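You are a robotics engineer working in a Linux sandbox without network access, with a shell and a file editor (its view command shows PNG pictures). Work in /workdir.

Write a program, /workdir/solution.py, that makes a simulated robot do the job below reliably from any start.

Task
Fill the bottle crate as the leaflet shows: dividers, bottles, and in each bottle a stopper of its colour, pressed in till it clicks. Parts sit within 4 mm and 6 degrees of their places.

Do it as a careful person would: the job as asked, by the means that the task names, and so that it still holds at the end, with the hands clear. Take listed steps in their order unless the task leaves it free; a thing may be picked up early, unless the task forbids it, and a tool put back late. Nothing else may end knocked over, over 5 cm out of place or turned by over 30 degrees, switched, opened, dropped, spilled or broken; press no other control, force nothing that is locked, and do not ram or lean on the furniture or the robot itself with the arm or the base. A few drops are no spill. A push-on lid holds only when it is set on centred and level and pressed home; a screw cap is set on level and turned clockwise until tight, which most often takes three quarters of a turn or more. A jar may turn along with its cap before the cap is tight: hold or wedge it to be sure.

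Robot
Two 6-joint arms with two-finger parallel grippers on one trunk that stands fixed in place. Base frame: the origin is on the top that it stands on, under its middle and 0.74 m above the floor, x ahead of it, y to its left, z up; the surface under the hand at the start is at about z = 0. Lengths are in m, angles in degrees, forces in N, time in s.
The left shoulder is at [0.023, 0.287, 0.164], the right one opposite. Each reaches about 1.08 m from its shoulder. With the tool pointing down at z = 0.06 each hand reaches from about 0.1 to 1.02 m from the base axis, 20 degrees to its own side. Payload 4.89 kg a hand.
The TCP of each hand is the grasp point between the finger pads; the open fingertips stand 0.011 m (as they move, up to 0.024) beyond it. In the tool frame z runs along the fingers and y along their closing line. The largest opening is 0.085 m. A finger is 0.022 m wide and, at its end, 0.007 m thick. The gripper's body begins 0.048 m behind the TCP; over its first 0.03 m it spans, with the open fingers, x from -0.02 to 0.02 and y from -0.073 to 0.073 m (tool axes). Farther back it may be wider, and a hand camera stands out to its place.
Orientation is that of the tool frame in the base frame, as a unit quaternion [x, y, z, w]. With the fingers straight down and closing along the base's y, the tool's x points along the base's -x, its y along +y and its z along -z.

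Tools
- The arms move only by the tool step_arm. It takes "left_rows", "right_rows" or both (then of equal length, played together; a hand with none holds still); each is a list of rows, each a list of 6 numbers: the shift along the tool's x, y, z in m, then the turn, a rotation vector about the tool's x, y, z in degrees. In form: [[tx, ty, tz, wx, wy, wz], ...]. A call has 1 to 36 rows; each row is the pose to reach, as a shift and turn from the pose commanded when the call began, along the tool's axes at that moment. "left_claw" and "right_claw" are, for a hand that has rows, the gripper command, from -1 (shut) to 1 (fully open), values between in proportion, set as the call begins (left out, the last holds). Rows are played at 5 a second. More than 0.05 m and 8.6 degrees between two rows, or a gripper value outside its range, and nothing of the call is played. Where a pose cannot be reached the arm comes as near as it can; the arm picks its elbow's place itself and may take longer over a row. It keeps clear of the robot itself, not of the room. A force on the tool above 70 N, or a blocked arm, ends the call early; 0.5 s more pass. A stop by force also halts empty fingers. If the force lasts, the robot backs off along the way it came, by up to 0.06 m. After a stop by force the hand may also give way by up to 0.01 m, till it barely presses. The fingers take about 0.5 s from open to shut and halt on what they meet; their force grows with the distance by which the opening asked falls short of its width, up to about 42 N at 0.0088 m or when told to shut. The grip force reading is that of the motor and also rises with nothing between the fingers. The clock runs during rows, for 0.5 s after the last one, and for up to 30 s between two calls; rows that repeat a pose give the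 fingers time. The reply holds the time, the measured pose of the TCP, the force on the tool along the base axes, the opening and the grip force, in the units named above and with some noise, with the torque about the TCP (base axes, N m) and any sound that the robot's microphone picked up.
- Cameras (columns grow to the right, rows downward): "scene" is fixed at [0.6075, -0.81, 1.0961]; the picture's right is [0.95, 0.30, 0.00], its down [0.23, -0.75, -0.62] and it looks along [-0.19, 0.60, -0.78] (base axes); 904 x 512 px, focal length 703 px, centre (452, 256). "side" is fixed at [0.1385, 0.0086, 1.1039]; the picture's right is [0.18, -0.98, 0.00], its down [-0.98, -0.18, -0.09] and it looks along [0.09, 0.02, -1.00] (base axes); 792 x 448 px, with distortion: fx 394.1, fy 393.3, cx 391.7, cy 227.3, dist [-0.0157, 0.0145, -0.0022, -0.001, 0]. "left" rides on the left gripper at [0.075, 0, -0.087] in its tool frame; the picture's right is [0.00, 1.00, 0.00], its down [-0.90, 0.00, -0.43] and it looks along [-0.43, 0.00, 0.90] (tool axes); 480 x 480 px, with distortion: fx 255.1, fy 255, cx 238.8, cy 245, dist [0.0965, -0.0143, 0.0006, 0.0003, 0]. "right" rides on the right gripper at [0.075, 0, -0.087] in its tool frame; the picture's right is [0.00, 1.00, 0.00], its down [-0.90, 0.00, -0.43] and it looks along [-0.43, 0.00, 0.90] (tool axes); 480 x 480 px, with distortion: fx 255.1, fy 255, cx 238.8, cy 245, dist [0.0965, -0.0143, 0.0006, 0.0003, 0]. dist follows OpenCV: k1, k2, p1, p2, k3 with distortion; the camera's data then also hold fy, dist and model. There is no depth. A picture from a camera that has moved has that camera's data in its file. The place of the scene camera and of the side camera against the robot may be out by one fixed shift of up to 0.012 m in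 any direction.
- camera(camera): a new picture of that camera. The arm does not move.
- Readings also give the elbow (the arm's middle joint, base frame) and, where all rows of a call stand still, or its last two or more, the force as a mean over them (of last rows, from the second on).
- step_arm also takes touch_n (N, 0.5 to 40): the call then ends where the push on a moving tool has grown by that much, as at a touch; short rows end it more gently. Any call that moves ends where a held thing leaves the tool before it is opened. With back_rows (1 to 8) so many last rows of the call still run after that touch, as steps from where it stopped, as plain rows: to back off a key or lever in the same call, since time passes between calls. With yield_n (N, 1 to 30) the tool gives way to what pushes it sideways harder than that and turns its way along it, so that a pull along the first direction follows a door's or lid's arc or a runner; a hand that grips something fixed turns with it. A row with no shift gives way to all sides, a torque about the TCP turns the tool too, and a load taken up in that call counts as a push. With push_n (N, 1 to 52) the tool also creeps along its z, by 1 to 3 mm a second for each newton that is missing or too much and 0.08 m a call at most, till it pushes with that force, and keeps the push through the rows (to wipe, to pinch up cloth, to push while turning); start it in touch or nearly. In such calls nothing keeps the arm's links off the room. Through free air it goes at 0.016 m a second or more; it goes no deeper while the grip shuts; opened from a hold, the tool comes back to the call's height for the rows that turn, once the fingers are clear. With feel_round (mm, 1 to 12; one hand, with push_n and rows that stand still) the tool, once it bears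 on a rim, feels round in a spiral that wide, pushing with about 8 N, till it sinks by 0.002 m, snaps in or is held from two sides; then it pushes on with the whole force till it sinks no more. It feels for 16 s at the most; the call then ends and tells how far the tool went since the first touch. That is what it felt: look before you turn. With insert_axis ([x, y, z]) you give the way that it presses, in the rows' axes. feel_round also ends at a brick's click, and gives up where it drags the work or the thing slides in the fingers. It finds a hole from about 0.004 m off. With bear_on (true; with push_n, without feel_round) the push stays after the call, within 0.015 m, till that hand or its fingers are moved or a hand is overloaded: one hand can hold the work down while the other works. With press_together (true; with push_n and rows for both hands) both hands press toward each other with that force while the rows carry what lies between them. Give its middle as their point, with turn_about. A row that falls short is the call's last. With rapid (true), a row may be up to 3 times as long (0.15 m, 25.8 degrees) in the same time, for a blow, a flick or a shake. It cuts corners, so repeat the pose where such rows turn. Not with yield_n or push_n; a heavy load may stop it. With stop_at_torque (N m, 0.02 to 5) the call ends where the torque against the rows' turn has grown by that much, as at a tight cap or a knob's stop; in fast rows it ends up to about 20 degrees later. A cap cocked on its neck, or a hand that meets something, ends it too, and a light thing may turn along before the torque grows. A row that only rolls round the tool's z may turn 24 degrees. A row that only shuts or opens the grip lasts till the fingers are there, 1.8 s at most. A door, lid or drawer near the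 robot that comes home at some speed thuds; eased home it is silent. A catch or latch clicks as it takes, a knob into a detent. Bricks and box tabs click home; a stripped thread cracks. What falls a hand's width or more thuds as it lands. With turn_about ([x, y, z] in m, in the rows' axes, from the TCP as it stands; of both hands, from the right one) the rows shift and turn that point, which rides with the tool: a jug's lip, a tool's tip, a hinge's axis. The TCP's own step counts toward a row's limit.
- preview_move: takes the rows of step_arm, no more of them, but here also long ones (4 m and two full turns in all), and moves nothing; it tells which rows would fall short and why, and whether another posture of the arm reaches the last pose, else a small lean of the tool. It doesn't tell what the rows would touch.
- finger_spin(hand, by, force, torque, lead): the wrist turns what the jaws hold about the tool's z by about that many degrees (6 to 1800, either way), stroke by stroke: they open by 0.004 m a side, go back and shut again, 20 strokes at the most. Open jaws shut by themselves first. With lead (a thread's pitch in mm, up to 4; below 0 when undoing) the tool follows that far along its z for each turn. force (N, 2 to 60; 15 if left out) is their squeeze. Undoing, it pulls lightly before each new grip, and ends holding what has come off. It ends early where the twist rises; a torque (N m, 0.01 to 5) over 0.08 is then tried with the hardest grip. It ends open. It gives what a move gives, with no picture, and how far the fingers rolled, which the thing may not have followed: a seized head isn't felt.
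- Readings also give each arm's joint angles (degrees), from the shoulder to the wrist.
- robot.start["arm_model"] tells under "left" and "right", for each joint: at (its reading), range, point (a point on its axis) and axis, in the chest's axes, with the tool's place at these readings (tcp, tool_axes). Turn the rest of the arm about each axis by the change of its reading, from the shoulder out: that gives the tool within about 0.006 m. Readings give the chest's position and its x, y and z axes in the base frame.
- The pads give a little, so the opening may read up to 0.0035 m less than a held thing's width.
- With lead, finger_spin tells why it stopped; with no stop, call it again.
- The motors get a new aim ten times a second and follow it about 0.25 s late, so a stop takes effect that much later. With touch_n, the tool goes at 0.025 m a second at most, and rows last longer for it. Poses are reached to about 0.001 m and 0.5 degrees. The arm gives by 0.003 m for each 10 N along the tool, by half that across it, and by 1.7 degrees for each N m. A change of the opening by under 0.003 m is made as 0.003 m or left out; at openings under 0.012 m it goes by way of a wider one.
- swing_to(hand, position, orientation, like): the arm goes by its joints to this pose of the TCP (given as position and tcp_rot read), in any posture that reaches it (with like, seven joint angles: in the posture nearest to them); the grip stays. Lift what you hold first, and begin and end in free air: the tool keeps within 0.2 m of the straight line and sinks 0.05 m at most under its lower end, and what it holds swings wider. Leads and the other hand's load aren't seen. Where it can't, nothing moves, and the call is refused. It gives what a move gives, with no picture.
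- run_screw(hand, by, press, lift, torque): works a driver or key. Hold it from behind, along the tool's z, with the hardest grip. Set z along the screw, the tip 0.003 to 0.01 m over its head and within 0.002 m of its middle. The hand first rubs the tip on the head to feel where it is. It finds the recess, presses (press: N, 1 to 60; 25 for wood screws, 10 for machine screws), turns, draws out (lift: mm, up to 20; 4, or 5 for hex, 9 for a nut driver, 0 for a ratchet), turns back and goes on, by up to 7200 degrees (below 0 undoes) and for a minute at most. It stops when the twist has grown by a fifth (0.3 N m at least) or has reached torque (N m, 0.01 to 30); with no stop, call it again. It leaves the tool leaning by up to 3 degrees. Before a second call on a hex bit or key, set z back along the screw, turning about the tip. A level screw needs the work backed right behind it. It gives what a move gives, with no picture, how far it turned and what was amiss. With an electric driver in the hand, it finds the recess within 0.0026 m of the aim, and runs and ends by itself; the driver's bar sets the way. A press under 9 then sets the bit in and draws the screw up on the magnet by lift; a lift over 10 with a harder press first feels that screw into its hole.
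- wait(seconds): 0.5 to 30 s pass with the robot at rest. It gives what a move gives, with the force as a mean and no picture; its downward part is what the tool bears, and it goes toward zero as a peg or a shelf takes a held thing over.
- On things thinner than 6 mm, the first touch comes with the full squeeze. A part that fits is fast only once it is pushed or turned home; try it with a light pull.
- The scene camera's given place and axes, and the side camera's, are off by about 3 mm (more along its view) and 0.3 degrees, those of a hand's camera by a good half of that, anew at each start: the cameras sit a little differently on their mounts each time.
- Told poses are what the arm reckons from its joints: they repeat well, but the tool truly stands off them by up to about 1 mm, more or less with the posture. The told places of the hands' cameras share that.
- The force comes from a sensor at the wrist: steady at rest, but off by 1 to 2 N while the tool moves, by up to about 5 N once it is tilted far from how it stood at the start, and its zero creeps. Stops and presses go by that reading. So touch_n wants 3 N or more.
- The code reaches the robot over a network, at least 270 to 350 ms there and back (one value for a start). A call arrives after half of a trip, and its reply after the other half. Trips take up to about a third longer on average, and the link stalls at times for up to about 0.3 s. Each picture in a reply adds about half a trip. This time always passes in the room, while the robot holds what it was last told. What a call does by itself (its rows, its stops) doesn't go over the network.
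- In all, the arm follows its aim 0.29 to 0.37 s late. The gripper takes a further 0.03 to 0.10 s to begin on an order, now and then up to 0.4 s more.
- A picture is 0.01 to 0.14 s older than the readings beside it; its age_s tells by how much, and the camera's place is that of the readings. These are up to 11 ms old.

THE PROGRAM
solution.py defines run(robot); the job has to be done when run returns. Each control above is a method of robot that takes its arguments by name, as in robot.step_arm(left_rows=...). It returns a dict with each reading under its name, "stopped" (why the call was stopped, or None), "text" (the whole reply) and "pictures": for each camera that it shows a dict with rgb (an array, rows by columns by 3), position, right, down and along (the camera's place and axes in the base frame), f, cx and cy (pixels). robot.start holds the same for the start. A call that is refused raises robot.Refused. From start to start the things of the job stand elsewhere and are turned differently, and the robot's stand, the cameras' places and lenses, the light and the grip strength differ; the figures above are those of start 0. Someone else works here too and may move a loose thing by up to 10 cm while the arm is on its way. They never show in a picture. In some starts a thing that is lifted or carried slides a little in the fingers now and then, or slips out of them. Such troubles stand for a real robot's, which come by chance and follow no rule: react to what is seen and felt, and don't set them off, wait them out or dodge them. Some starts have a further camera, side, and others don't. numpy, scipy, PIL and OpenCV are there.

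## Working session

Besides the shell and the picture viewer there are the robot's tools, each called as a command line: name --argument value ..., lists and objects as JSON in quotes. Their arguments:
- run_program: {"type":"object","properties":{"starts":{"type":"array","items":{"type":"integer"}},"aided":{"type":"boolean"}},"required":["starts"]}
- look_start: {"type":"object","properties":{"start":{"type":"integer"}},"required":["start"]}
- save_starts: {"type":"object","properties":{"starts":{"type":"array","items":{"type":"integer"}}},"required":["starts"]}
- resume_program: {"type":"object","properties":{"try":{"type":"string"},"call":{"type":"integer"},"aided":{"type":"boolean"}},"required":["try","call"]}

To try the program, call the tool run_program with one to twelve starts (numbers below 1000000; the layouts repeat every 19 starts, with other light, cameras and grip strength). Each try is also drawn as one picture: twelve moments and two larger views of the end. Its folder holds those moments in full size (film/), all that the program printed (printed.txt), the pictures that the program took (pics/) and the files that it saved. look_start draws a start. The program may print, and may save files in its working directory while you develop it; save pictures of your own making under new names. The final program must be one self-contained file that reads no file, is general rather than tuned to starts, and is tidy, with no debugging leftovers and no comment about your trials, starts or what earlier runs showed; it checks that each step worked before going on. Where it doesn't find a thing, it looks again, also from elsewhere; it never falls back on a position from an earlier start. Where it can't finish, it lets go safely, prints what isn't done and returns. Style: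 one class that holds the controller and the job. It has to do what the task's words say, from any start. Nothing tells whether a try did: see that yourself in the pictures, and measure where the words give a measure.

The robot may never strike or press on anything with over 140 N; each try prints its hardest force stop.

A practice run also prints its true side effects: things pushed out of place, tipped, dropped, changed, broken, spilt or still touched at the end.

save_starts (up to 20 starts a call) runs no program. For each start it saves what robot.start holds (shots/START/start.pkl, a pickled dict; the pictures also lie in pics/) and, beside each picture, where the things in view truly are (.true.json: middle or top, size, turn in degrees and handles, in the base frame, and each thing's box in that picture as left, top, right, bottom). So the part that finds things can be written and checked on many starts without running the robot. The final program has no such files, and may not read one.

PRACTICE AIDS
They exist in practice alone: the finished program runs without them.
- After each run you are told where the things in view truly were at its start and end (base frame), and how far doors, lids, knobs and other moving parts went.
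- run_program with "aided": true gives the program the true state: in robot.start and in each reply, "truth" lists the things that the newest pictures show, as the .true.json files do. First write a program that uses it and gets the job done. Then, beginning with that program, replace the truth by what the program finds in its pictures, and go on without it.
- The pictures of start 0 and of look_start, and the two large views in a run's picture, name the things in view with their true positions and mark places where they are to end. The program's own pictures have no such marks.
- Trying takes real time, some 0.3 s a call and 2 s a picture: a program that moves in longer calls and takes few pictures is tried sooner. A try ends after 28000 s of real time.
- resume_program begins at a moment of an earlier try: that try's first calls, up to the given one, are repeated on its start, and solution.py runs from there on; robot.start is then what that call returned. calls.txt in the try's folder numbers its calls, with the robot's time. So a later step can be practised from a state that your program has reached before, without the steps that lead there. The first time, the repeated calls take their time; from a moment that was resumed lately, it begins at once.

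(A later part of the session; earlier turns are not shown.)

```bash
cd /workdir && sed -n 88,150p src/10_arm.py; cat src/20_view.py src/25_colour.py
```

```text
        spheres += [(-0.044, y, z, 0.02) for y in (-0.015, 0.015) for z in (-0.087, -0.108)]
        for s in (-1, 1):
            spheres += [(x, s * (half + r), tip - z, r) for x in (-0.0075, 0, 0.0075)
                        for z, r in ((0.0035, 0.004), (0.011, 0.0048), (0.02, 0.006), (0.03, 0.007))]
            spheres += [(x, s * (half + y), tip - 0.046, 0.012)
                        for x in (-0.008, 0.008) for y in (0.008, 0.021)]
            spheres += [(0, s * (half / 2 + 0.035), tip / 2 - 0.058, 0.02),
                        (0, s * 0.053, -0.085, 0.02)]
        return np.array(spheres)

    def part_spheres(self, thing):
        """A part as spheres in its own frame."""
        if thing.kind == "bottle":
            return np.array([(0, 0, z, 0.025) for z in (0.025, 0.05, 0.07, 0.09)]
                            + [(x, y, 0.008, 0.008) for x in (-0.012, 0.012) for y in (-0.012, 0.012)]
                            + [(0, 0, 0.137, 0.016)])
        if thing.kind == "stopper":
            return np.array([(0, 0, 0.009, 0.009), (0, 0, 0.02, 0.015)])
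        return np.array([(x, 0, z, 0.004) for x in np.linspace(-0.06, 0.06, 7)
                         for z in (0.004, 0.032, 0.06)])

    def solids_of(self, thing):
        """A thing as rounded boxes: (frame, half sizes, radius)."""
        def box(size):
            return [(thing.pose @ self.pose((0, 0, size[2] / 2)), size / 2, 0)]

        def rod(low, high, radius):
            return thing.pose @ self.pose((0, 0, (low + high) / 2)), (0, 0, (high - low) / 2), radius

        if thing.kind == "bottle":
            return [rod(0.015, 0.09, 0.026), rod(0.11, 0.144, 0.016)]
        if thing.kind == "stopper":
            return [rod(0.009, 0.015, 0.009),
                    (thing.pose @ self.pose((0, 0, 0.022)), (0.005, 0.005, 0), 0.0105)]
        if thing.kind == "leaflet":
            length, depth, height = self.LEAFLET
            slope = self.pose((0, 0, height / 2), 90, -np.degrees(np.arctan2(height, depth)))
            return [(thing.pose @ slope, (np.hypot(depth, height) / 2, length / 2, 0), 0.004),
                    (thing.pose @ self.pose((0, depth / 4, 0.06)), (length / 2, depth / 4, 0.06), 0)]
        return box({"crate": self.CRATE, "divider": self.DIVIDER,
                    "rack": self.RACK, "block": self.BLOCK}[thing.kind])

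    def fixed_solids(self):
        """The mast between the two arms: its foot, its plate, its leaning rod and its head."""
        return [(self.pose((0, 0, 0.02)), (0.02, 0.02, 0.03), 0.035),
                (self.pose((-0.02, 0, 0.1)), (0.092, 0.03, 0.017), 0.003),
                (self.pose((-0.107, 0, 0.55), 0, -13.4), (0, 0, 0.47), 0.028),
                (self.pose((-0.13, 0, 0.9)), (0, 0, 0.2), 0.12)]

    def arm_spheres(self, hand, joints, opening, load=None):
        """Spheres that cover the links and those that cover gripper and load, and the links."""
        poses, links = self.skeleton(hand, joints)
        body = []
        for start, end, radius in links[1:]:
            count = int(np.linalg.norm(end[0] - start[0]) / 0.045) + 2
            centres = np.linspace(start, end, count, axis=1)
            body.append(np.dstack([centres, np.full(centres.shape[:2], radius + 0.002)]))
        local = self.gripper_spheres(opening)
        if load is not None:
            carried = self.part_spheres(load.thing)
            local = np.r_[local, np.c_[self.apply(load.grip, carried[:, :3]), carried[:, 3]]]
        centres = local[:, :3] @ poses[:, :3, :3].transpose(0, 2, 1) + poses[:, None, :3, 3]
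        tool = np.dstack([centres, np.broadcast_to(local[:, 3], centres.shape[:2])])

    # ------------------------------------------------------------------ cameras

    @classmethod
    def lens_pose(cls, picture):
        frame = cls.pose(picture["position"])
        axes = np.array([picture["right"], picture["down"], picture["along"]]).T
        frame[:3, :3] = Rotation.from_matrix(axes).as_matrix()
        return frame

    @staticmethod
    def rays_of(optics):
        """For each pixel its line of sight, in the camera's frame."""
        height, width = optics["rgb"].shape[:2]
        pixels = np.float64(np.dstack(np.meshgrid(range(width), range(height)))).reshape(-1, 1, 2)
        matrix = np.array([[optics["f"], 0, optics["cx"]],
                           [0, optics.get("fy", optics["f"]), optics["cy"]], [0, 0, 1]])
        flat = cv2.undistortPoints(pixels, matrix, np.array(optics.get("dist", np.zeros(5))))
        return np.dstack([flat.reshape(height, width, 2), np.ones((height, width))])

    def view_from(self, hand, joints, tool):
        """What a hand's camera covers from a posture; free marks the pixels clear of the robot."""
        optics = self.robot.start["pictures"][hand]
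        view = SimpleNamespace(hand=hand, tool=tool, lens=tool @ self.mount[hand], optics=optics)
        second = self.other(hand)
        links = self.arm_spheres(hand, joints, 0)[0][0, :-4]
        far = self.arm_spheres(second, self.joints(second), self.opening(second))
        mast = [(*self.apply(frame, np.multiply(half, (x, 0, z))), radius + half[1])
                for frame, half, radius in self.fixed_solids()[:3]
                for x in np.linspace(-1, 1, int(half[0] / 0.02) + 1)
                for z in np.linspace(-1, 1, int(half[2] / 0.015) + 1)]
        spheres = np.r_[links, far[0][0], far[1][0, :4], mast, [(*f, 0.085) for f in self.foot.values()]]
        turns = np.linspace(0, 2 * np.pi, 10, endpoint=False)[:, None, None]
        sight = spheres[:, :3] - view.lens[:3, 3]
        first = self.unit(np.cross(sight, view.lens[:3, 0]))
        rims = spheres[:, :3] + 1.15 * spheres[:, 3:] * (
            np.cos(turns) * first + np.sin(turns) * self.unit(np.cross(sight, first)))
        ahead = sight @ view.lens[:3, 2] > 0.3 * np.linalg.norm(sight, axis=1)
        shapes = list(rims.transpose(1, 0, 2)[ahead])
        shapes += [self.apply(tool, shape) for shape in self.gripper_shapes(self.opening(hand))]
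        view.free = ~self.paint(view, shapes)
        return view

    @classmethod
    def gripper_shapes(cls, opening):
        """The gripper as its own camera sees it: convex pieces in the tool frame."""
        tip, half = cls.fingertip(opening), opening / 2
        shapes = [list(itertools.product((-0.02, 0.03), (-0.045, 0.045), (-0.075, -0.066))),
                  list(itertools.product((-0.015, 0.015), (-0.03, 0.03), (-0.066, -0.052)))]
        for s in (-1, 1):
            pieces = ((0.012, [(half - 0.0008, tip - 0.001), (half + 0.009, tip - 0.001),
                               (half + 0.016, tip - 0.04), (half - 0.0008, tip - 0.04)]),
                      (0.021, [(half - 0.001, tip - 0.042), (half + 0.011, tip - 0.038),
                               (half + 0.016, tip - 0.046), (0.024, -0.062), (0.005, -0.062)]),
                      (0.015, [(half + 0.008, tip - 0.038), (half + 0.031, tip - 0.039),
                               (0.08, -0.07), (0.024, -0.07)]))
            shapes += [[(x, s * y, z) for x in (-depth, depth) for y, z in outline]
                       for depth, outline in pieces]
        return shapes

    @staticmethod
    def unit(vectors):
        return vectors / np.maximum(np.linalg.norm(vectors, axis=-1, keepdims=True), 1e-12)

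    @staticmethod
    def project(view, points):
        """Column and row of points in a view."""
        optics = view.optics
        local = (np.asarray(points, float) - view.lens[:3, 3]) @ view.lens[:3, :3]
        depth = np.maximum(local[..., 2], 0.002)
        x, y = local[..., 0] / depth, local[..., 1] / depth
        k1, k2, p1, p2, k3 = optics.get("dist", np.zeros(5))
        r2 = np.minimum(x * x + y * y, 2.5)
        gain = 1 + r2 * (k1 + r2 * (k2 + r2 * k3))
        xy = np.clip(x * y, -2.5, 2.5)
        u = x * gain + 2 * p1 * xy + p2 * (r2 + 2 * np.minimum(x * x, 2.5))
        v = y * gain + 2 * p2 * xy + p1 * (r2 + 2 * np.minimum(y * y, 2.5))
        return np.stack([optics["f"] * u + optics["cx"],
                         optics.get("fy", optics["f"]) * v + optics["cy"]], axis=-1)

    @staticmethod
    def fill(canvas, pixels, value):
        corners = np.int32(np.round(np.clip(pixels, -3000, 3000) * 16))
        cv2.fillConvexPoly(canvas, cv2.convexHull(corners), value, shift=4)

    def paint(self, view, shapes):
        """The pixels that convex shapes, each given by its corners, cover."""
        canvas = np.zeros(view.optics["rgb"].shape[:2], np.uint8)
        for shape in shapes:
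            if np.max((shape - view.lens[:3, 3]) @ view.lens[:3, 2]) > 0:
                self.fill(canvas, self.project(view, shape), 1)
        return canvas.astype(bool)

    @staticmethod
    def sample(image, pixels):
        """Values of an image at a grid of pixels; zero outside of it."""
        return cv2.remap(np.float32(image), np.float32(np.clip(pixels, -9, 9999)), None, cv2.INTER_LINEAR)

    # ------------------------------------------------------------------ colours

    def classify(self, view):
        """Gives a view its maps, from 0 to 1, of the materials; the table's top is the reference."""
        def above(values, low, high):
            return np.clip((values - low) / (high - low), 0, 1)

        smooth = cv2.GaussianBlur(np.float32(view.rgb), (0, 0), 0.9) + 5
        red, green, blue = np.log(smooth).transpose(2, 0, 1)
        hue, depth, light = 2 * green - red - blue, (red - blue) / 2, np.log(smooth.sum(axis=2))
        tones = self.table_tones[view.hand]
        tone = np.median(tones, axis=0) if tones else self.TABLE_TONE
        for width in (0.07, 0.05, 0.05) if tones else (0.13, 0.1, 0.07, 0.05):
            table = view.free & (np.abs(hue - tone[0]) < width) & (np.abs(depth - tone[1]) < 1.5 * width)
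            if table.mean() < 0.03:
                light -= np.median(light) - 0.5
                break
            tone = np.median(hue[table]), np.median(depth[table])
        else:
            tones.append(tone)
            light -= np.median(light[table])
        tone = np.median(tones, axis=0) if tones else tone
        hue, depth = hue - tone[0], depth - tone[1]
        brown = above(hue, 0.14, 0.07)
        view.maps = {
            "table": (brown * above(hue, -0.16, -0.1) * above(depth, -0.22, -0.16)
                      * above(depth, 0.14, 0.09) * above(light, 0.95, 0.7)),
            "divider": brown * above(hue, -0.24, -0.14) * above(depth, 0.09, 0.14),
            "wood": (1 - brown) * above(hue, 0.55, 0.42) * above(depth, -0.15, -0.09),
            "paper": above(hue, -0.02, 0.04) * above(hue, 0.3, 0.22) * above(depth, -0.11, -0.18),
            "cream": (1 - brown) * above(hue, 0.4, 0.3) * above(depth, 0.0, -0.08) * above(light, 0, 0.3),
            "red": above(hue, -0.16, -0.3),
            "green": above(hue, 0.4, 0.55)}
        glare = above(smooth[..., :2].min(axis=2), 215, 240)
        view.maps["cream"] = np.maximum(view.maps["cream"], glare)
        view.maps["milk"] = np.minimum(view.maps["cream"] + view.maps["wood"], 1)
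```

```bash
cd /workdir && cat src/30_find.py
```

```text
    # ------------------------------------------------------------------ shapes

    @staticmethod
    def lathe(rings, count=40):
        turns = np.linspace(0, 2 * np.pi, count, endpoint=False)
        return np.array([(r * np.cos(t), r * np.sin(t), z) for r, z in rings for t in turns])

    @staticmethod
    def box(size, left=-0.5, right=0.5, low=0):
        return size * np.array(list(itertools.product((left, right), (-0.5, 0.5), (low, 1))))

    @classmethod
    @functools.cache
    def pieces_of(cls, kind, colour):
        """A thing as convex pieces, each (corners, material); the first one is the main one."""
        if kind == "bottle":
            return [(cls.lathe(cls.BOTTLE_BODY, 16), "milk" if colour == "cream" else colour),
                    (cls.lathe(cls.BOTTLE_NECK, 16), "paper")]
        if kind == "stopper":
            return [(cls.lathe(cls.STOPPER_HEAD, 16), colour), (cls.lathe(cls.STOPPER_SHANK, 16), "wood")]
        if kind == "divider":
            return [(cls.box(cls.DIVIDER, *part), "divider")
                    for part in ((-0.5, 0.5, 0.5), (-0.5, -0.03), (0.03, 0.5))]
        if kind == "leaflet":
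            shares = np.linspace(0, 1, 5)
            return [(cls.LEAFLET * [(x - 0.5, y - 0.5, z) for x in shares for y in shares
                                    for z in (0, y)], "paper")]
        return [(cls.box(getattr(cls, kind.upper())), "wood")]

    def shapes_of(self, things):
        return [self.apply(thing.pose, corners) for thing in things
                for corners, _ in self.pieces_of(thing.kind, thing.colour)]

    def middle_of(self, thing):
        return self.shapes_of([thing])[0].mean(axis=0)

    def resting_poses(self, kind, ground=0.0):
        """The ways in which a thing rests by itself on a level top, the usual one first."""
        if kind == "stopper":
            rests = (0, 0), (0.015, 90), (0.03, 180), (0.0065, self.STOPPER_LYING_TILT)
            return [self.pose((0, 0, ground + height), 0, tilt) for height, tilt in rests]
        if kind == "divider":
            return [self.pose((0, 0, self.RACK_FLOOR)),
                    self.pose((0, 0, ground + 0.003), 0, 90) @ self.pose(yaw=90)]
        lying = self.pose((0, 0, ground + 0.025), 0, 90)
        return [self.pose((0, 0, ground)), lying][:1 + (kind == "bottle")]

    def ground_under(self, points):
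        """The height of the level top that lies under each point: the table's or a wooden thing's."""
        heights = np.zeros(np.shape(points)[:-1])
        for thing in self.known("block") + self.known("rack") + self.known("crate"):
            size = getattr(self, thing.kind.upper())
            own = self.apply(np.linalg.inv(thing.pose), points)
            heights = np.where(np.all(np.abs(own[..., :2]) < size[:2] / 2, axis=-1), size[2], heights)
        return heights

    # ------------------------------------------------------------------ finding things by their outlines

    def clues(self, view, thing):
        """What a view says for each of a thing's materials, pixel by pixel, from -1 to 1.

        Pixels that the robot or another known thing accounts for say nothing. For a thing that lies
        askew they say a little against it, as it may just as well be in front.
        """
        others = [t for t in self.things if t is not thing
                  and (t.kind != "stopper" or thing.kind == "stopper" or t.packed or t in self.loads())]
        covered = np.uint8(self.paint(view, self.shapes_of(others)))
        covered = view.free & cv2.dilate(covered, np.ones((3, 3))).astype(bool)
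        open_view = view.free & view.over_table & ~covered
        votes = []
        for _, material in self.pieces_of(thing.kind, thing.colour):
            alike = [t for t in others if t.kind == "leaflet" or any(
                {m, material} <= self.PALE or m == material
                for _, m in self.pieces_of(t.kind, t.colour))]
            claimed = cv2.dilate(np.uint8(self.paint(view, self.shapes_of(alike))), np.ones((5, 5)))
            own = view.maps[material] * (view.free & (claimed == 0))
            own *= view.over_table | (material not in self.PALE)
            against = view.maps["table"] * open_view + 0.25 * thing.askew * covered * (1 - view.maps[material])
            votes.append(np.float32(own - against))
        return SimpleNamespace(view=view, votes=votes, covered=covered,
                               known=open_view | (np.abs(votes[0]) > 0.5 - 0.3 * thing.askew))

    def outlines(self, view, thing, poses):
        """For each pose: a window of the picture, the piece seen at each of its pixels, the whole area."""
        pieces = [corners @ poses[:, :3, :3].transpose(0, 2, 1) + poses[:, None, :3, 3]
                  for corners, _ in self.pieces_of(thing.kind, thing.colour)]
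        orders = np.argsort([-np.linalg.norm(p.mean(axis=1) - view.lens[:3, 3], axis=1) for p in pieces], axis=0)
        pixels = [self.project(view, piece) for piece in pieces]
        size = view.free.shape[::-1]
        lows = np.clip(np.min([p.min(axis=1) for p in pixels], axis=0) - 7, 0, np.subtract(size, 1)).astype(int)
        highs = np.clip(np.max([p.max(axis=1) for p in pixels], axis=0) + 8, 1, size).astype(int)
        for index, (low, high) in enumerate(zip(lows, highs)):
            labels = np.zeros((high - low)[::-1], np.uint8)
            for piece in orders[:, index]:
                self.fill(labels, pixels[piece][index] - low, int(piece) + 1)
            yield (slice(low[1], high[1]), slice(low[0], high[0])), labels

    def support(self, thing, poses, clues):
        """The sum of the votes within a thing's outline, for each pose."""
        return np.sum([[sum(np.einsum("ij,ij->", votes[window], labels == piece)
                            for piece, votes in enumerate(clue.votes, 1))
                        for window, labels in self.outlines(clue.view, thing, poses)]
                       for clue in clues], axis=0)

    def judge(self, thing, clue):
        """How well a thing shows at its pose, and whether that is enough to believe in it."""
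        view, main = clue.view, self.shapes_of([thing])[0]
        window, labels = next(self.outlines(view, thing, thing.pose[None]))
        area = cv2.contourArea(cv2.convexHull(np.float32(np.clip(self.project(view, main), -3000, 3000))))
        known, votes = clue.known[window], clue.votes[0][window]
        seen = min(np.sum(self.paint(view, [main])[window] & known) / (area + 9), 1)
        gap = cv2.distanceTransform(np.uint8(labels == 0), cv2.DIST_L2, 3)
        band = (gap > 2.5) & (gap < 7) & (known | clue.covered[window])
        inside, outside, spill = (np.sum(values[part]) / (np.sum(part) + 1) for values, part in (
            (votes, (labels == 1) & known), (votes - 0.5 * (clue.covered[window] & ~known), band),
            (votes > 0.5, band)))
        least, most = {"leaflet": (0.15, 1), "stopper": (0.8, 0.12)}.get(thing.kind, (0.55, 0.3))
        fits = inside > 0.5 and outside < -0.35 and spill < most
        return SimpleNamespace(
            inside=inside, enough=seen > min(least, 0.4), fits=fits, sure=fits and seen > least,
            quality=seen ** 2 * inside * -outside / np.linalg.norm(main.mean(axis=0) - view.lens[:3, 3]))

    def guesses(self, thing, view, pixel):
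        """For each way in which a thing may rest, random poses in which it would cover a pixel."""
        corners = self.pieces_of(thing.kind, thing.colour)[0][0]
        eye, ray = view.lens[:3, 3], view.lens[:3, :3] @ self.rays[view.hand][pixel[::-1]]
        rests = self.resting_poses(thing.kind)[:None if thing.kind == "stopper" or thing.askew else 1]
        count = 300 if thing.askew else 160 // len(rests)
        for index, rest in enumerate(rests + rests * thing.askew):
            steps = np.zeros((count, 6))
            steps[:, 5] = self.random.uniform(*(-115, -65) if thing.kind == "leaflet" else (-180, 180), count)
            poses = self.shifted(rest, steps, np.zeros(3))
            if index >= len(rests):
                poses = self.shifted(poses, self.random.normal(size=steps.shape) * (0, 0, 0, 25, 25, 0), np.zeros(3))
                poses[:, 2, 3] = -np.min(poses[:, 2, :3] @ corners.T, axis=1)
            shares = self.random.dirichlet(np.full(len(corners), 3 / len(corners)), count)
            points = np.einsum("nij,nj->ni", poses[:, :3, :3], shares @ corners) + poses[:, :3, 3]
            seen = eye + (points[:, 2:] - eye[2]) / min(ray[2], -0.1) * ray
            if self.has_fallen(thing):
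                rise = self.ground_under(seen) * self.random.integers(2, size=count)
                seen += rise[:, None] / min(ray[2], -0.1) * ray
            poses[:, :3, 3] += seen - points
            poses = poses[np.all((poses[:, :2, 3] > (-0.08, -0.9)) & (poses[:, :2, 3] < 0.9), axis=1)]
            if len(poses):
                yield poses

    @staticmethod
    def shifted(poses, steps, pivot):
        """Poses shifted, and turned about a point of their own frame, by steps in the base's axes."""
        result = np.array(np.broadcast_to(poses, (len(steps), 4, 4)))
        arm = result[:, :3, :3] @ pivot
        result[:, :3, :3] = Rotation.from_rotvec(steps[:, 3:], degrees=True).as_matrix() @ result[:, :3, :3]
        result[:, :3, 3] += steps[:, :3] + arm - result[:, :3, :3] @ pivot
        return result

    def settle(self, thing, groups, clues, first_round=0):
        """Gives a thing the best pose that random steps lead to from any group of poses.

        Returns its support. The usual, upright way to rest wins a close call.
        """
        size = np.ptp(self.pieces_of(thing.kind, thing.colour)[0][0], axis=0).max()
        spread = np.repeat([min(0.2 * size, 0.03), min(1.2 / size, 30)], 3)
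        spread[2:5] *= thing.askew
        kept, rounds = (4, np.arange(first_round, 6, 0.25)) if thing.askew else (3, range(first_round, 6))
        best = -np.inf
        for pool in groups:
            scores = self.support(thing, pool, clues)
            for step in rounds:
                keep = np.argsort(-scores)[:kept]
                fresh = self.variants(thing, np.resize(pool[keep], (10 * kept, 4, 4)),
                                      spread * 0.55 ** step, clues[0].view.lens[:3, 3])
                pool = np.r_[pool[keep], fresh]
                scores = np.r_[scores[keep], self.support(thing, fresh, clues)]
            score = scores.max() * (1 if thing.askew or self.tilt_of(pool[0]) < 1 else 0.94)
            if score > best:
                best, thing.pose = score, pool[np.argmax(scores)]
        return best

    def variants(self, thing, poses, spread, eye):
        """Poses a random step away. A thing that lies askew also moves along the line of sight and
        is tried the other way round, but stays above the table."""
        corners = np.concatenate([piece for piece, _ in self.pieces_of(thing.kind, thing.colour)])
        centre = (corners.min(axis=0) + corners.max(axis=0)) / 2
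        steps = self.random.normal(size=(len(poses), 6)) * spread
        if not thing.askew:
            return self.shifted(poses, steps, centre)
        steps *= self.random.uniform(size=steps.shape) < 0.6
        sight = self.unit(poses[:, :3, :3] @ centre + poses[:, :3, 3] - eye)
        steps[:, :3] = steps[:, :3] * (0.6, 0.6, 0) + sight * steps[:, 2:3] * 2
        steps[::15] = np.c_[np.zeros_like(sight), 180 * poses[:, :3, 1]][::15]
        poses = self.shifted(poses, steps, centre)
        lowest = np.min(poses[:, 2, :3] @ corners.T, axis=1) + poses[:, 2, 3]
        poses[:, :3, 3] -= sight * np.minimum(lowest, 0)[:, None] / np.minimum(sight[:, 2:], -0.3)
        return poses

    def discover(self, view, kinds):
        """Adds the things of these kinds, all of one material, that no known thing accounts for."""
        tried = np.zeros(view.free.shape, np.uint8)
        for _ in range(8):
            samples = [self.new_thing(kind, colour) for kind, colour in kinds]
            for sample in samples:
                sample.askew = sample.kind != "stopper" and self.has_fallen(sample)
            clues = [self.clues(view, sample) for sample in samples]
            patches = cv2.morphologyEx(np.uint8(clues[0].votes[0] > 0.5), cv2.MORPH_CLOSE, np.ones((3, 3)))
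            beside_ground = cv2.dilate(np.uint8((view.maps["table"] > 0.8) | clues[0].covered), np.ones((25, 25)))
            depth = cv2.distanceTransform(patches, cv2.DIST_L2, 3) * (tried == 0) * beside_ground
            pixel = cv2.minMaxLoc(depth)[3]
            if depth.max() < {"divider": 1.8, "leaflet": 9}.get(kinds[0][0], 4.5):
                return
            cv2.circle(tried, pixel, int(4 * depth.max()) + 12, 1, -1)
            found = []
            for sample, clue in zip(samples, clues):
                score = self.settle(sample, self.guesses(sample, view, pixel), [clue])
                if sample.pose is not None:
                    verdict = self.judge(sample, clue)
                    sample.quality, sample.clues = verdict.quality, [(verdict.quality, clue)]
                    if verdict.sure:
                        found.append((score, sample))
            if found:
                self.admit(max(found, key=lambda entry: entry[0])[1])

    def overlap(self, first, second):
        """Whether two things claim the same spot."""
        small, large = sorted((first, second), key=lambda thing: self.KINDS.index(thing.kind))
        middle = self.middle_of(small)
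        if first.askew or second.askew:
            return small.kind == large.kind and np.linalg.norm(middle - self.middle_of(large)) < 0.035
        if (small.kind, large.kind) == ("divider", "rack") or middle[2] > self.shapes_of([large])[0][:, 2].max():
            return False
        footprint = cv2.convexHull(np.float32(self.shapes_of([large])[0][:, :2] * 1000))
        depth = cv2.pointPolygonTest(footprint, tuple(middle[:2] * 1000), True) / 1000
        return depth > (-0.012 if small.kind == large.kind else 0)

    def admit(self, thing, doubted=False):
        """Puts a thing on the map if it is on the table and no other has a better claim to its spot.

        The larger thing wins, as a part of it may look like a smaller one, unless it is in doubt.
        """
        low, high = self.table_edges
        rivals = [other for other in self.things if other not in self.loads() and self.overlap(thing, other)]
        beaten = any(self.KINDS.index(other.kind) >= self.KINDS.index(thing.kind)
                     or doubted and other.quality > thing.quality for other in rivals)
        if (np.all((thing.pose[:2, 3] > low) & (thing.pose[:2, 3] < high)) and not beaten
                and self.gap_to(self.shapes_of([thing])[0], self.fixed_solids()).min() > 0):
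            self.things = [other for other in self.things if other not in rivals] + [thing]

    def recheck(self, view, thing):
        """Holds a known thing against a view. Returns False if the view casts doubt on it.

        Its pose is made to suit its best views. If it is plainly not at its place, it is forgotten.
        """
        clue = self.clues(view, thing)
        old = self.judge(thing, clue)
        best = sorted(thing.clues, key=lambda entry: -entry[0])[:3]
        if not old.enough or old.fits and (thing.measured or len(best) == 3 and old.quality < best[2][0]):
            return True
        before = thing.pose
        for views in ([(0, clue), *best], [(0, clue)]):
            groups = [before[None]]
            if thing.askew and len(views) > 1:
                pixel = np.clip(self.project(best[0][1].view, self.middle_of(thing)), 0, len(view.free) - 1)
                groups += self.guesses(thing, best[0][1].view, tuple(np.int32(pixel)))
            self.settle(thing, groups, [c for _, c in views], 1 - thing.askew)
            new = self.judge(thing, clue)
            if new.fits and (len(views) > 1 or new.sure and old.inside < 0.5):
                thing.clues = [(new.quality if c is clue else q, c) for q, c in views]
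                thing.quality, thing.measured = max(q for q, _ in thing.clues), False
                return True
        thing.pose = before
        if old.inside < -0.3 and not new.fits:
            self.forget(thing)
        return new.fits or thing not in self.things

    def study(self, view):
        """Brings the map up to date. A thing in doubt stays only if nothing better takes its place."""
        self.classify(view)
        self.chart(view)
        doubted = [thing for thing in list(self.things)
                   if thing not in self.loads() and not thing.packed and not self.recheck(view, thing)]
        crate_found = any(crate not in doubted for crate in self.known("crate"))
        contents = [thing for thing in self.things if thing.packed and not crate_found]
        self.things = [thing for thing in self.things if thing not in doubted + contents]
        wooden = [(kind, None) for kind in ("crate", "block", "rack")]
        groups = [[("bottle", "red")], [("bottle", "green")], [("divider", None)],
                  wooden + [("bottle", "cream")], [("leaflet", None)], [("bottle", "cream")]]
        for kinds in groups:
            self.discover(view, kinds)
        for thing in doubted:
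            if thing.kind != "stopper":
                self.admit(thing, doubted=True)
        self.things += contents
        self.follow_crate()
        for colour in self.COLUMNS:
            self.discover(view, [("stopper", colour)])
        for thing in doubted:
            if thing.kind == "stopper":
                self.admit(thing, doubted=True)
```

```bash
cd /workdir && cat src/35_fit.py src/40_survey.py
```

```text
    # ------------------------------------------------------------------ measuring things by their edges

    @classmethod
    @functools.cache
    def edges_of(cls, kind):
        """Convex pieces whose outlines show as edges: the solid ones, and flat ones that face up."""
        if kind == "bottle":
            rings = cls.BOTTLE_NECK[-1:], cls.BOTTLE_MOUTH, cls.BOTTLE_BODY[-1:]
            return ([cls.lathe(cls.BOTTLE_BODY), cls.lathe(cls.BOTTLE_NECK[1:])],
                    [cls.lathe(ring) for ring in rings])
        if kind == "stopper":
            return ([cls.lathe(cls.STOPPER_HEAD), cls.lathe(cls.STOPPER_SHANK)],
                    [cls.lathe(cls.STOPPER_HEAD[-1:])])
        if kind == "pads":
            return [], [np.array([(-z, side * y, 0.011) for y in cls.PAD_Y for z in cls.PAD_Z])
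                        for side in (-1, 1)]
        size = getattr(cls, kind.upper())
        tops = [size, size - (2 * cls.CRATE_WALL, 2 * cls.CRATE_WALL, 0)]
        return [cls.box(size)], [cls.box(top, low=1) for top in tops[:1 + (kind == "crate")]]

    def edge_points(self, view, thing):
        """Points on the edges of a thing that the view shows, and the picture's normal at each."""
        eye = view.lens[:3, 3]
        solids, flats = ([self.apply(thing.pose, piece) for piece in pieces]
                         for pieces in self.edges_of(thing.kind))
        solids.sort(key=lambda piece: np.linalg.norm(piece.mean(axis=0) - eye))
        flats = [piece for piece in flats if self.unit(eye - piece[0]) @ thing.pose[:3, 2] > 0.15]
        points, normals = [], []
        for index, piece in enumerate(flats + solids):
            local = (piece - eye) @ view.lens[:3, :3]
            flat = np.float32(local[:, :2] / np.maximum(local[:, 2:], 0.002))
            hull = cv2.convexHull(flat * 100, returnPoints=False).ravel()
            loop = piece[np.r_[hull, hull[0]]]
            way = np.r_[0, np.cumsum(np.linalg.norm(np.diff(loop, axis=0), axis=1))]
            marks = np.arange(0, way[-1], np.linalg.norm(piece.mean(axis=0) - eye) / 160)
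            here, before, after = (np.transpose([np.interp(marks + step, way, axis, period=way[-1])
                                                 for axis in loop.T]) for step in (0, -0.0008, 0.0008))
            pixels = self.project(view, here)
            first = self.unit(pixels - self.project(view, before))
            second = self.unit(self.project(view, after) - pixels)
            hidden = ~view.free
            if index >= len(flats):
                hidden = hidden | self.paint(view, flats[:1] + solids[:index - len(flats)])
            clear = cv2.erode(np.uint8(~hidden), np.ones((5, 5)), borderValue=0)
            shown = (self.sample(clear, pixels[None])[0] > 0.99) & (np.sum(first * second, 1) > 0.9)
            points.append(here[shown])
            normals.append(self.unit(first + second)[shown] @ [[0, -1], [1, 0]])
        points, normals = np.concatenate(points), np.concatenate(normals)
        sight = eye - points
        shares = np.linspace(0, 0.8, 40)[:, None, None]
        shown = self.room_at(points + shares * sight, [thing]).min(axis=0) > 0.001
        return points[shown], normals[shown]

    def edge_strength(self, view, pixels, normals, offsets):
        """How fast the colour changes across each edge point, at each offset along its normal."""
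        grid = pixels[:, None] + offsets[:, None] * normals[:, None]
        along = normals[:, None, ::-1] * (1, -1)
        image = cv2.GaussianBlur(np.float32(view.rgb), (0, 0), 0.7)
        colours = np.mean([self.sample(image, grid + step * along) for step in (-1, 0, 1)], axis=0)
        change = np.gradient(colours, offsets, axis=1)
        change -= 0.6 * change.mean(axis=2, keepdims=True)
        return np.linalg.norm(change, axis=2) / (10 + np.sqrt(colours.mean(axis=(1, 2))))[:, None]

    def fit(self, view, thing, frame, spread):
        """Moves a thing until its edges lie on those in a view. Returns the share that do.

        spread: how far it may be off, as shifts along and turns about the axes of frame.
        """
        def pose_at(steps):
            return self.displaced(frame, steps * spread) @ relative

        relative, steps, share = np.linalg.solve(frame, thing.pose), np.zeros(6), 0
        offsets = np.arange(-20, 20.1, 0.25)
        for search in (True, False, False):
            points, normals = self.edge_points(view, thing)
            if len(points) < 20:
                return 0
            pixels, own = self.project(view, points), self.apply(np.linalg.inv(thing.pose), points)
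            slopes = np.transpose([np.sum((self.project(view, self.apply(pose_at(steps + nudge), own))
                                           - pixels) * normals, axis=1) for nudge in np.eye(6) / 50]) * 50
            weights = np.sum(slopes * np.linalg.solve(slopes.T @ slopes + np.eye(6), slopes.T).T, axis=1)
            weights = np.sqrt(weights / weights.mean())
            strength = self.edge_strength(view, pixels, normals, offsets)
            change = self.best_change(strength, offsets, slopes, weights) if search else np.zeros(6)
            for width in (1.2, 0.8, 0.8) if search else (0.8, 0.6, 0.6):
                gaps, firmness = self.nearest_edges(strength, offsets, slopes @ change)
                trust = weights * firmness / (1 + (gaps / width) ** 2) ** 2 / self.EDGE_NOISE ** 2
                change += np.linalg.solve(slopes.T * trust @ slopes + np.eye(6),
                                          slopes.T @ (trust * gaps) - steps - change)
            steps += change
            thing.pose = pose_at(steps)
            share = np.average(firmness * np.exp(-gaps ** 2 / 2), weights=weights)
        view.debug = pixels + normals * (slopes @ change)[:, None], normals, gaps, firmness, own
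        return share

    @staticmethod
    def nearest_edges(strength, offsets, expected):
        """For each point the way to the nearest clear edge, and from 0 to 1 how clear that is."""
        left, middle, right = strength[:, :-2], strength[:, 1:-1], strength[:, 2:]
        apart = offsets[1:-1] - expected[:, None]
        firmness = middle ** 2 / (middle ** 2 + 0.12 ** 2) * ((middle > left) & (middle >= right))
        pick = np.arange(len(expected)), np.argmax(firmness * np.exp(-apart ** 2 / 4), axis=1)
        fine = (right - left)[pick] / np.maximum((4 * middle - 2 * left - 2 * right)[pick], 1e-6)
        return apart[pick] + np.clip(fine, -0.5, 0.5) * (offsets[1] - offsets[0]), firmness[pick]

    def best_change(self, strength, offsets, slopes, weights):
        """The change of pose, in spreads, that puts the most points on edges: a narrowing search."""
        sharp = strength - ndimage.uniform_filter1d(strength, 33, axis=1) / 2
        worth = sharp / (np.abs(sharp) + 0.2) * weights[:, None] / len(weights)
        best = np.zeros((1, 6))
        for blur, scatter in zip((6, 5, 4, 3, 2, 2, 1), 0.62 ** np.arange(7)):
            smooth = ndimage.gaussian_filter1d(worth, blur, axis=1)
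            tries = np.resize(best, (1500, 6))
            fresh = self.random.normal(size=tries.shape) * scatter
            tries = np.r_[best, tries + fresh * (self.random.uniform(size=tries.shape) < 0.7)]
            columns = np.int32(np.clip((tries @ slopes.T - offsets[0]) * 4 + 0.5, 0, len(offsets) - 1))
            scores = smooth[np.arange(len(smooth)), columns].sum(axis=1) - 0.004 * np.sum(tries ** 2, 1)
            best = tries[np.argsort(-scores)[:25]]
        return best[0]

    def calibrate(self, view):
        """Finds how a camera truly sits on its hand, from the pads of the open fingers."""
        placed = view.tool @ self.pose(pitch=90)
        pads = SimpleNamespace(kind="pads", pose=placed)
        bare = SimpleNamespace(**{**vars(view), "free": np.ones_like(view.free)})
        share = self.fit(bare, pads, view.tool, (0.003, 0.002, 0.003, 0, 0, 0.2))
        if share > self.mount_trust[view.hand]:
            self.mount_trust[view.hand] = share
            lens = placed @ np.linalg.solve(pads.pose, view.lens)
            self.mount[view.hand] = np.linalg.solve(view.tool, lens)
            vars(view).update(vars(self.view_from(view.hand, self.joints(view.hand), view.tool)))

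    def rests_near(self, view, thing):
        """The ways in which a part may rest on a level top with its middle on the same line of sight."""
        eye, middle = view.lens[:3, 3], self.middle_of(thing)
        own = self.apply(np.linalg.inv(thing.pose), middle)
        rests = self.resting_poses(thing.kind, self.ground_under(middle) * (middle[2] > 0.027))
        if thing.kind == "stopper":
            poses = [self.pose(yaw=self.yaw_of(thing.pose) + yaw) @ rest for rest in rests
                     for yaw in (range(0, 360, 30) if 1 < self.tilt_of(rest) < 179 else [0])]
        else:
            turns = self.turns_of(thing.kind, 3)
            poses = np.concatenate([self.pose(yaw=yaw) @ rest @ turns for rest in rests for yaw in range(0, 360, 2)])
            poses = [poses[np.argmax(np.sum(poses[:, :3, :3] * thing.pose[:3, :3], axis=(1, 2)))]]
        for pose in poses:
            at = self.apply(pose, own)
            pose[:2, 3] += (eye + (middle - eye) * (at[2] - eye[2]) / (middle[2] - eye[2]) - at)[:2]
        return poses

    def measure(self, thing, view):
        """Finds a thing's exact pose in a close view. Returns whether it shows there."""
        if thing not in self.things:
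            return False
        before, loose_stopper = thing.pose, thing.kind == "stopper" and not thing.packed
        rise = 0.0015 * (thing.kind == "crate" or thing.packed and thing.kind != "bottle")
        level = np.array([0.004, 0.004, rise, 0, 0, 12 if loose_stopper else 3])
        starts = [(pose, level) for pose in (self.rests_near(view, thing) if loose_stopper or thing.askew
                                             else [before])]
        if thing.askew:
            starts.append((before, np.repeat([0.003, 2.5], 3)))
        shares, poses = [], []
        for start, spread in starts:
            thing.pose = start
            shares.append(self.fit(view, thing, self.pose(self.middle_of(thing)), spread))
            poses.append(self.raised(thing.pose, start[2, 3] - thing.pose[2, 3]) if spread is level else thing.pose)
        best = 0
        if len(starts) > 1:
            clues = [self.clues(view, thing)] + [clue for _, clue in thing.clues]
            support = self.support(thing, np.array(poses), clues)
            freedom = np.array([spread is not level for _, spread in starts])
            best = np.argmax(shares + 0.6 * support / max(support.max(), 1) - 0.08 * freedom)
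        view.share = shares[best]
        thing.measured = shares[best] > 0.48
        thing.pose, thing.misses = (poses[best], 0) if thing.measured else (before, thing.misses)
        self.follow_crate()
        return thing.measured

    def measure_load(self, hand, view):
        """Finds how the held part sits in the fingers: it may have slid down and turned in them."""
        load = self.held[hand]
        pivot = self.pose(self.apply(view.tool, (0, 0, 0.012)), self.yaw_of(view.tool))
        across, turn = (0.0008, 2) if load.thing.kind == "stopper" else (0.002, 4)
        view.share = self.fit(view, load.thing, pivot, (across, 0.001, 0.003, 0.4, turn, 0.4))
        if view.share > 0.5:
            load.grip = np.linalg.solve(view.tool, load.thing.pose)

    # ------------------------------------------------------------------ looking round

    def new_thing(self, kind, colour):
        return SimpleNamespace(serial=next(self.serial), kind=kind, colour=colour, pose=None,
                               quality=0, clues=[], misses=0, measured=False, askew=False,
                               packed=False, clicked=False)

    def forget(self, thing):
        """Drops a thing from the map; the table round its last place wants a new look."""
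        self.things = [other for other in self.things if other is not thing]
        self.unseen = np.maximum(self.unseen, self.surroundings(thing))

    def surroundings(self, thing):
        distance = np.linalg.norm(self.cells[..., :2] - self.middle_of(thing)[:2], axis=-1)
        return 4 * np.exp(-(distance / 0.15) ** 2)

    @staticmethod
    def vague(thing):
        """One view does not tell the pose of a thing that lies askew."""
        return thing.askew and not thing.measured and len(thing.clues) < 3

    def known(self, kind, colour=None):
        return [thing for thing in self.things
                if thing.kind == kind and colour in (None, thing.colour) and not self.vague(thing)]

    def has_fallen(self, thing):
        """Whether a part of this sort is missing and may have come to rest anyhow."""
        sort = thing.kind, thing.colour
        return sort in self.fallen and len(self.known(*sort)) < 2

    def loads(self):
        return [load.thing for load in self.held.values() if load]

    def follow_crate(self):
        """Keeps the crate's x axis pointing as before; if it has been moved, so have its contents."""
        for crate in sorted(self.known("crate"), key=lambda thing: thing.quality)[-1:]:
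            if crate.pose[:3, 0] @ self.crate_frame[:3, 0] < 0:
                crate.pose = crate.pose @ self.pose(yaw=180)
            change = self.offset(self.crate_frame, crate.pose)
            if np.linalg.norm(change[:2]) + abs(change[5]) / 600 > 0.007:
                for thing in self.things:
                    if thing.packed:
                        thing.pose = crate.pose @ np.linalg.solve(self.crate_frame, thing.pose)
            elif not crate.measured:
                continue
            self.crate_frame = crate.pose

    def coverage(self, view):
        """How well a view shows each cell of the table, from 0 to 1."""
        tall = self.shapes_of(t for t in self.things if t.kind in ("bottle", "crate", "leaflet"))
        shown = self.sample(view.free & ~self.paint(view, tall), self.project(view, self.cells))
        sideways = np.linalg.norm(self.cells[..., :2] - view.lens[:2, 3], axis=-1)
        return shown * np.clip((0.55 - sideways) / 0.25, 0, 1)

    def chart(self, view):
        """Notes where the table's top shows. Walls may stand right behind its far and left edges."""
        pixels = self.project(view, self.cells)
        near = np.linalg.norm(self.cells[..., :2] - view.lens[:2, 3], axis=-1) < 0.55
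        shown = self.sample(view.free, pixels) * near
        self.table_votes += [shown * self.sample(view.maps["table"], pixels), shown]
        top = self.table_votes[0] > 0.6 * self.table_votes[1] + 0.1
        xs, ys = self.cells[top.sum(axis=1) >= 8, 0, 0], self.cells[0, top.sum(axis=0) >= 8, 1]
        if len(xs) and len(ys):
            self.table_edges = np.array([(xs.min(), ys.min()), (xs.max(), ys.max())]) + [[-0.03], [0.03]]
            self.walls = np.maximum(self.walls, self.table_edges[1])
        rays = self.rays[view.hand] @ view.lens[:3, :3].T
        ground = view.lens[:2, 3] - view.lens[2, 3] * rays[..., :2] / np.minimum(rays[..., 2:], -0.01)
        view.over_table = np.all((ground > self.table_edges[0]) & (ground < self.table_edges[1]), axis=2)

    def look(self, hand):
        """Takes a picture and brings the map up to date with it."""
        picture = self.robot.camera(camera=hand)["pictures"][hand]
        tool = self.lens_pose(picture) @ np.linalg.inv(self.told_mount[hand])
        view = self.view_from(hand, self.joints(hand), tool)
        view.rgb = picture["rgb"]
        if self.opening(hand) > self.FULL_OPENING - 0.001 and self.mount_trust[hand] < 0.85:
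            self.calibrate(view)
        if self.held[hand]:
            self.held[hand].thing.pose = tool @ self.held[hand].grip
        self.study(view)
        self.unseen *= 1 - 0.8 * self.coverage(view)
        return view

    def viewpoints(self):
        """Poses high over the table, each with the cells that it would show."""
        options = []
        for hand in self.HANDS:
            if self.held[hand]:
                continue
            poses = np.array([self.tool_pose((x, y, 0.37), yaw, 20) for x in (0.2, 0.33, 0.46, 0.59)
                              for y in np.arange(-0.6, 0.7, 0.15) for yaw in (-70, 0, 70)])
            costs = self.rate(hand, poses[:, None])
            for pose, cost in zip(poses[np.isfinite(costs)], costs[np.isfinite(costs)]):
                shows = self.coverage(self.view_from(hand, self.joints_for(hand, pose)[0], pose))
                options.append(self.option(hand, pose[None], 0, self.FULL_OPENING, effort=cost, shows=shows))
        return options

    def explore(self, found, rest=np.inf):
        """Looks where least has been seen, until found() holds and no view adds more than rest (m^2)."""
        options = []
        for count in range(16):
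            if count % 4 == 0:
                options = self.viewpoints()
            vague = list(filter(self.vague, self.things))
            wanted = (self.unseen + sum(map(self.surroundings, vague))) * (self.room_at(self.cells, vague) > 0)
            wanted *= np.where(np.all(self.cells[..., :2] < self.walls, axis=-1), 1, 0.3)
            for option in options:
                option.cost = -np.sum(wanted * option.shows) * 0.02 ** 2 / (1 + 0.3 * option.effort)
            if found() and -min((o.cost for o in options), default=0) < rest:
                break
            taken = self.go_to_best(options)
            if taken is None:
                break
            options = [option for option in options if option is not taken]
            self.unseen *= 1 - 0.5 * taken.shows
            self.look(taken.hand)
            for thing in vague:
                thing.misses += 1
                if thing.misses > 4 and thing in self.things and self.vague(thing):
                    self.things.remove(thing)
        return found()

    def need(self, kind, colour=None, fits=lambda thing: True):
        """The known things of a kind; the table is searched if there is none."""
        def matches():
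            return [t for t in self.known(kind, colour) if fits(t)]

        if not matches():
            self.unseen = np.maximum(self.unseen, 0.5)
            self.fallen |= {(kind, colour)} & set(self.PARTS)
            if not self.explore(matches):
                raise RuntimeError(f"no {colour + ' ' if colour else ''}{kind} can be seen")
        return matches()

    def survey(self):
        """Maps the table. The shoulders are low enough to knock a bottle over, so they do not swing
        forward until all bottles have been seen."""
        ranges = {hand: self.joint_range[hand].copy() for hand in self.HANDS}
        for hand in self.HANDS:
            pan = self.posture(hand)[0]
            self.joint_range[hand][:, 0] = pan - 4, pan + 4 if pan < -30 else ranges[hand][1, 0]
        try:
            for hand in self.HANDS:
                pan, roll = self.posture(hand)[[0, 5]]
                postures = [(pan, lift, 80 - lift, 60, 90, turn) for lift in (-12, -20) for turn in (0, roll)]
                self.go_to_best([self.option(hand, pose[None], rank)
                                 for rank, pose in enumerate(self.skeleton(hand, postures)[0])])
                self.look(hand)
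            self.explore(lambda: len(self.known("bottle")) >= 6)
        finally:
            self.joint_range = ranges
        self.explore(self.all_found, rest=0.025)

    def all_found(self):
        return bool(self.known("crate")) and all(len(self.known(*part)) >= 2 for part in self.PARTS)
```

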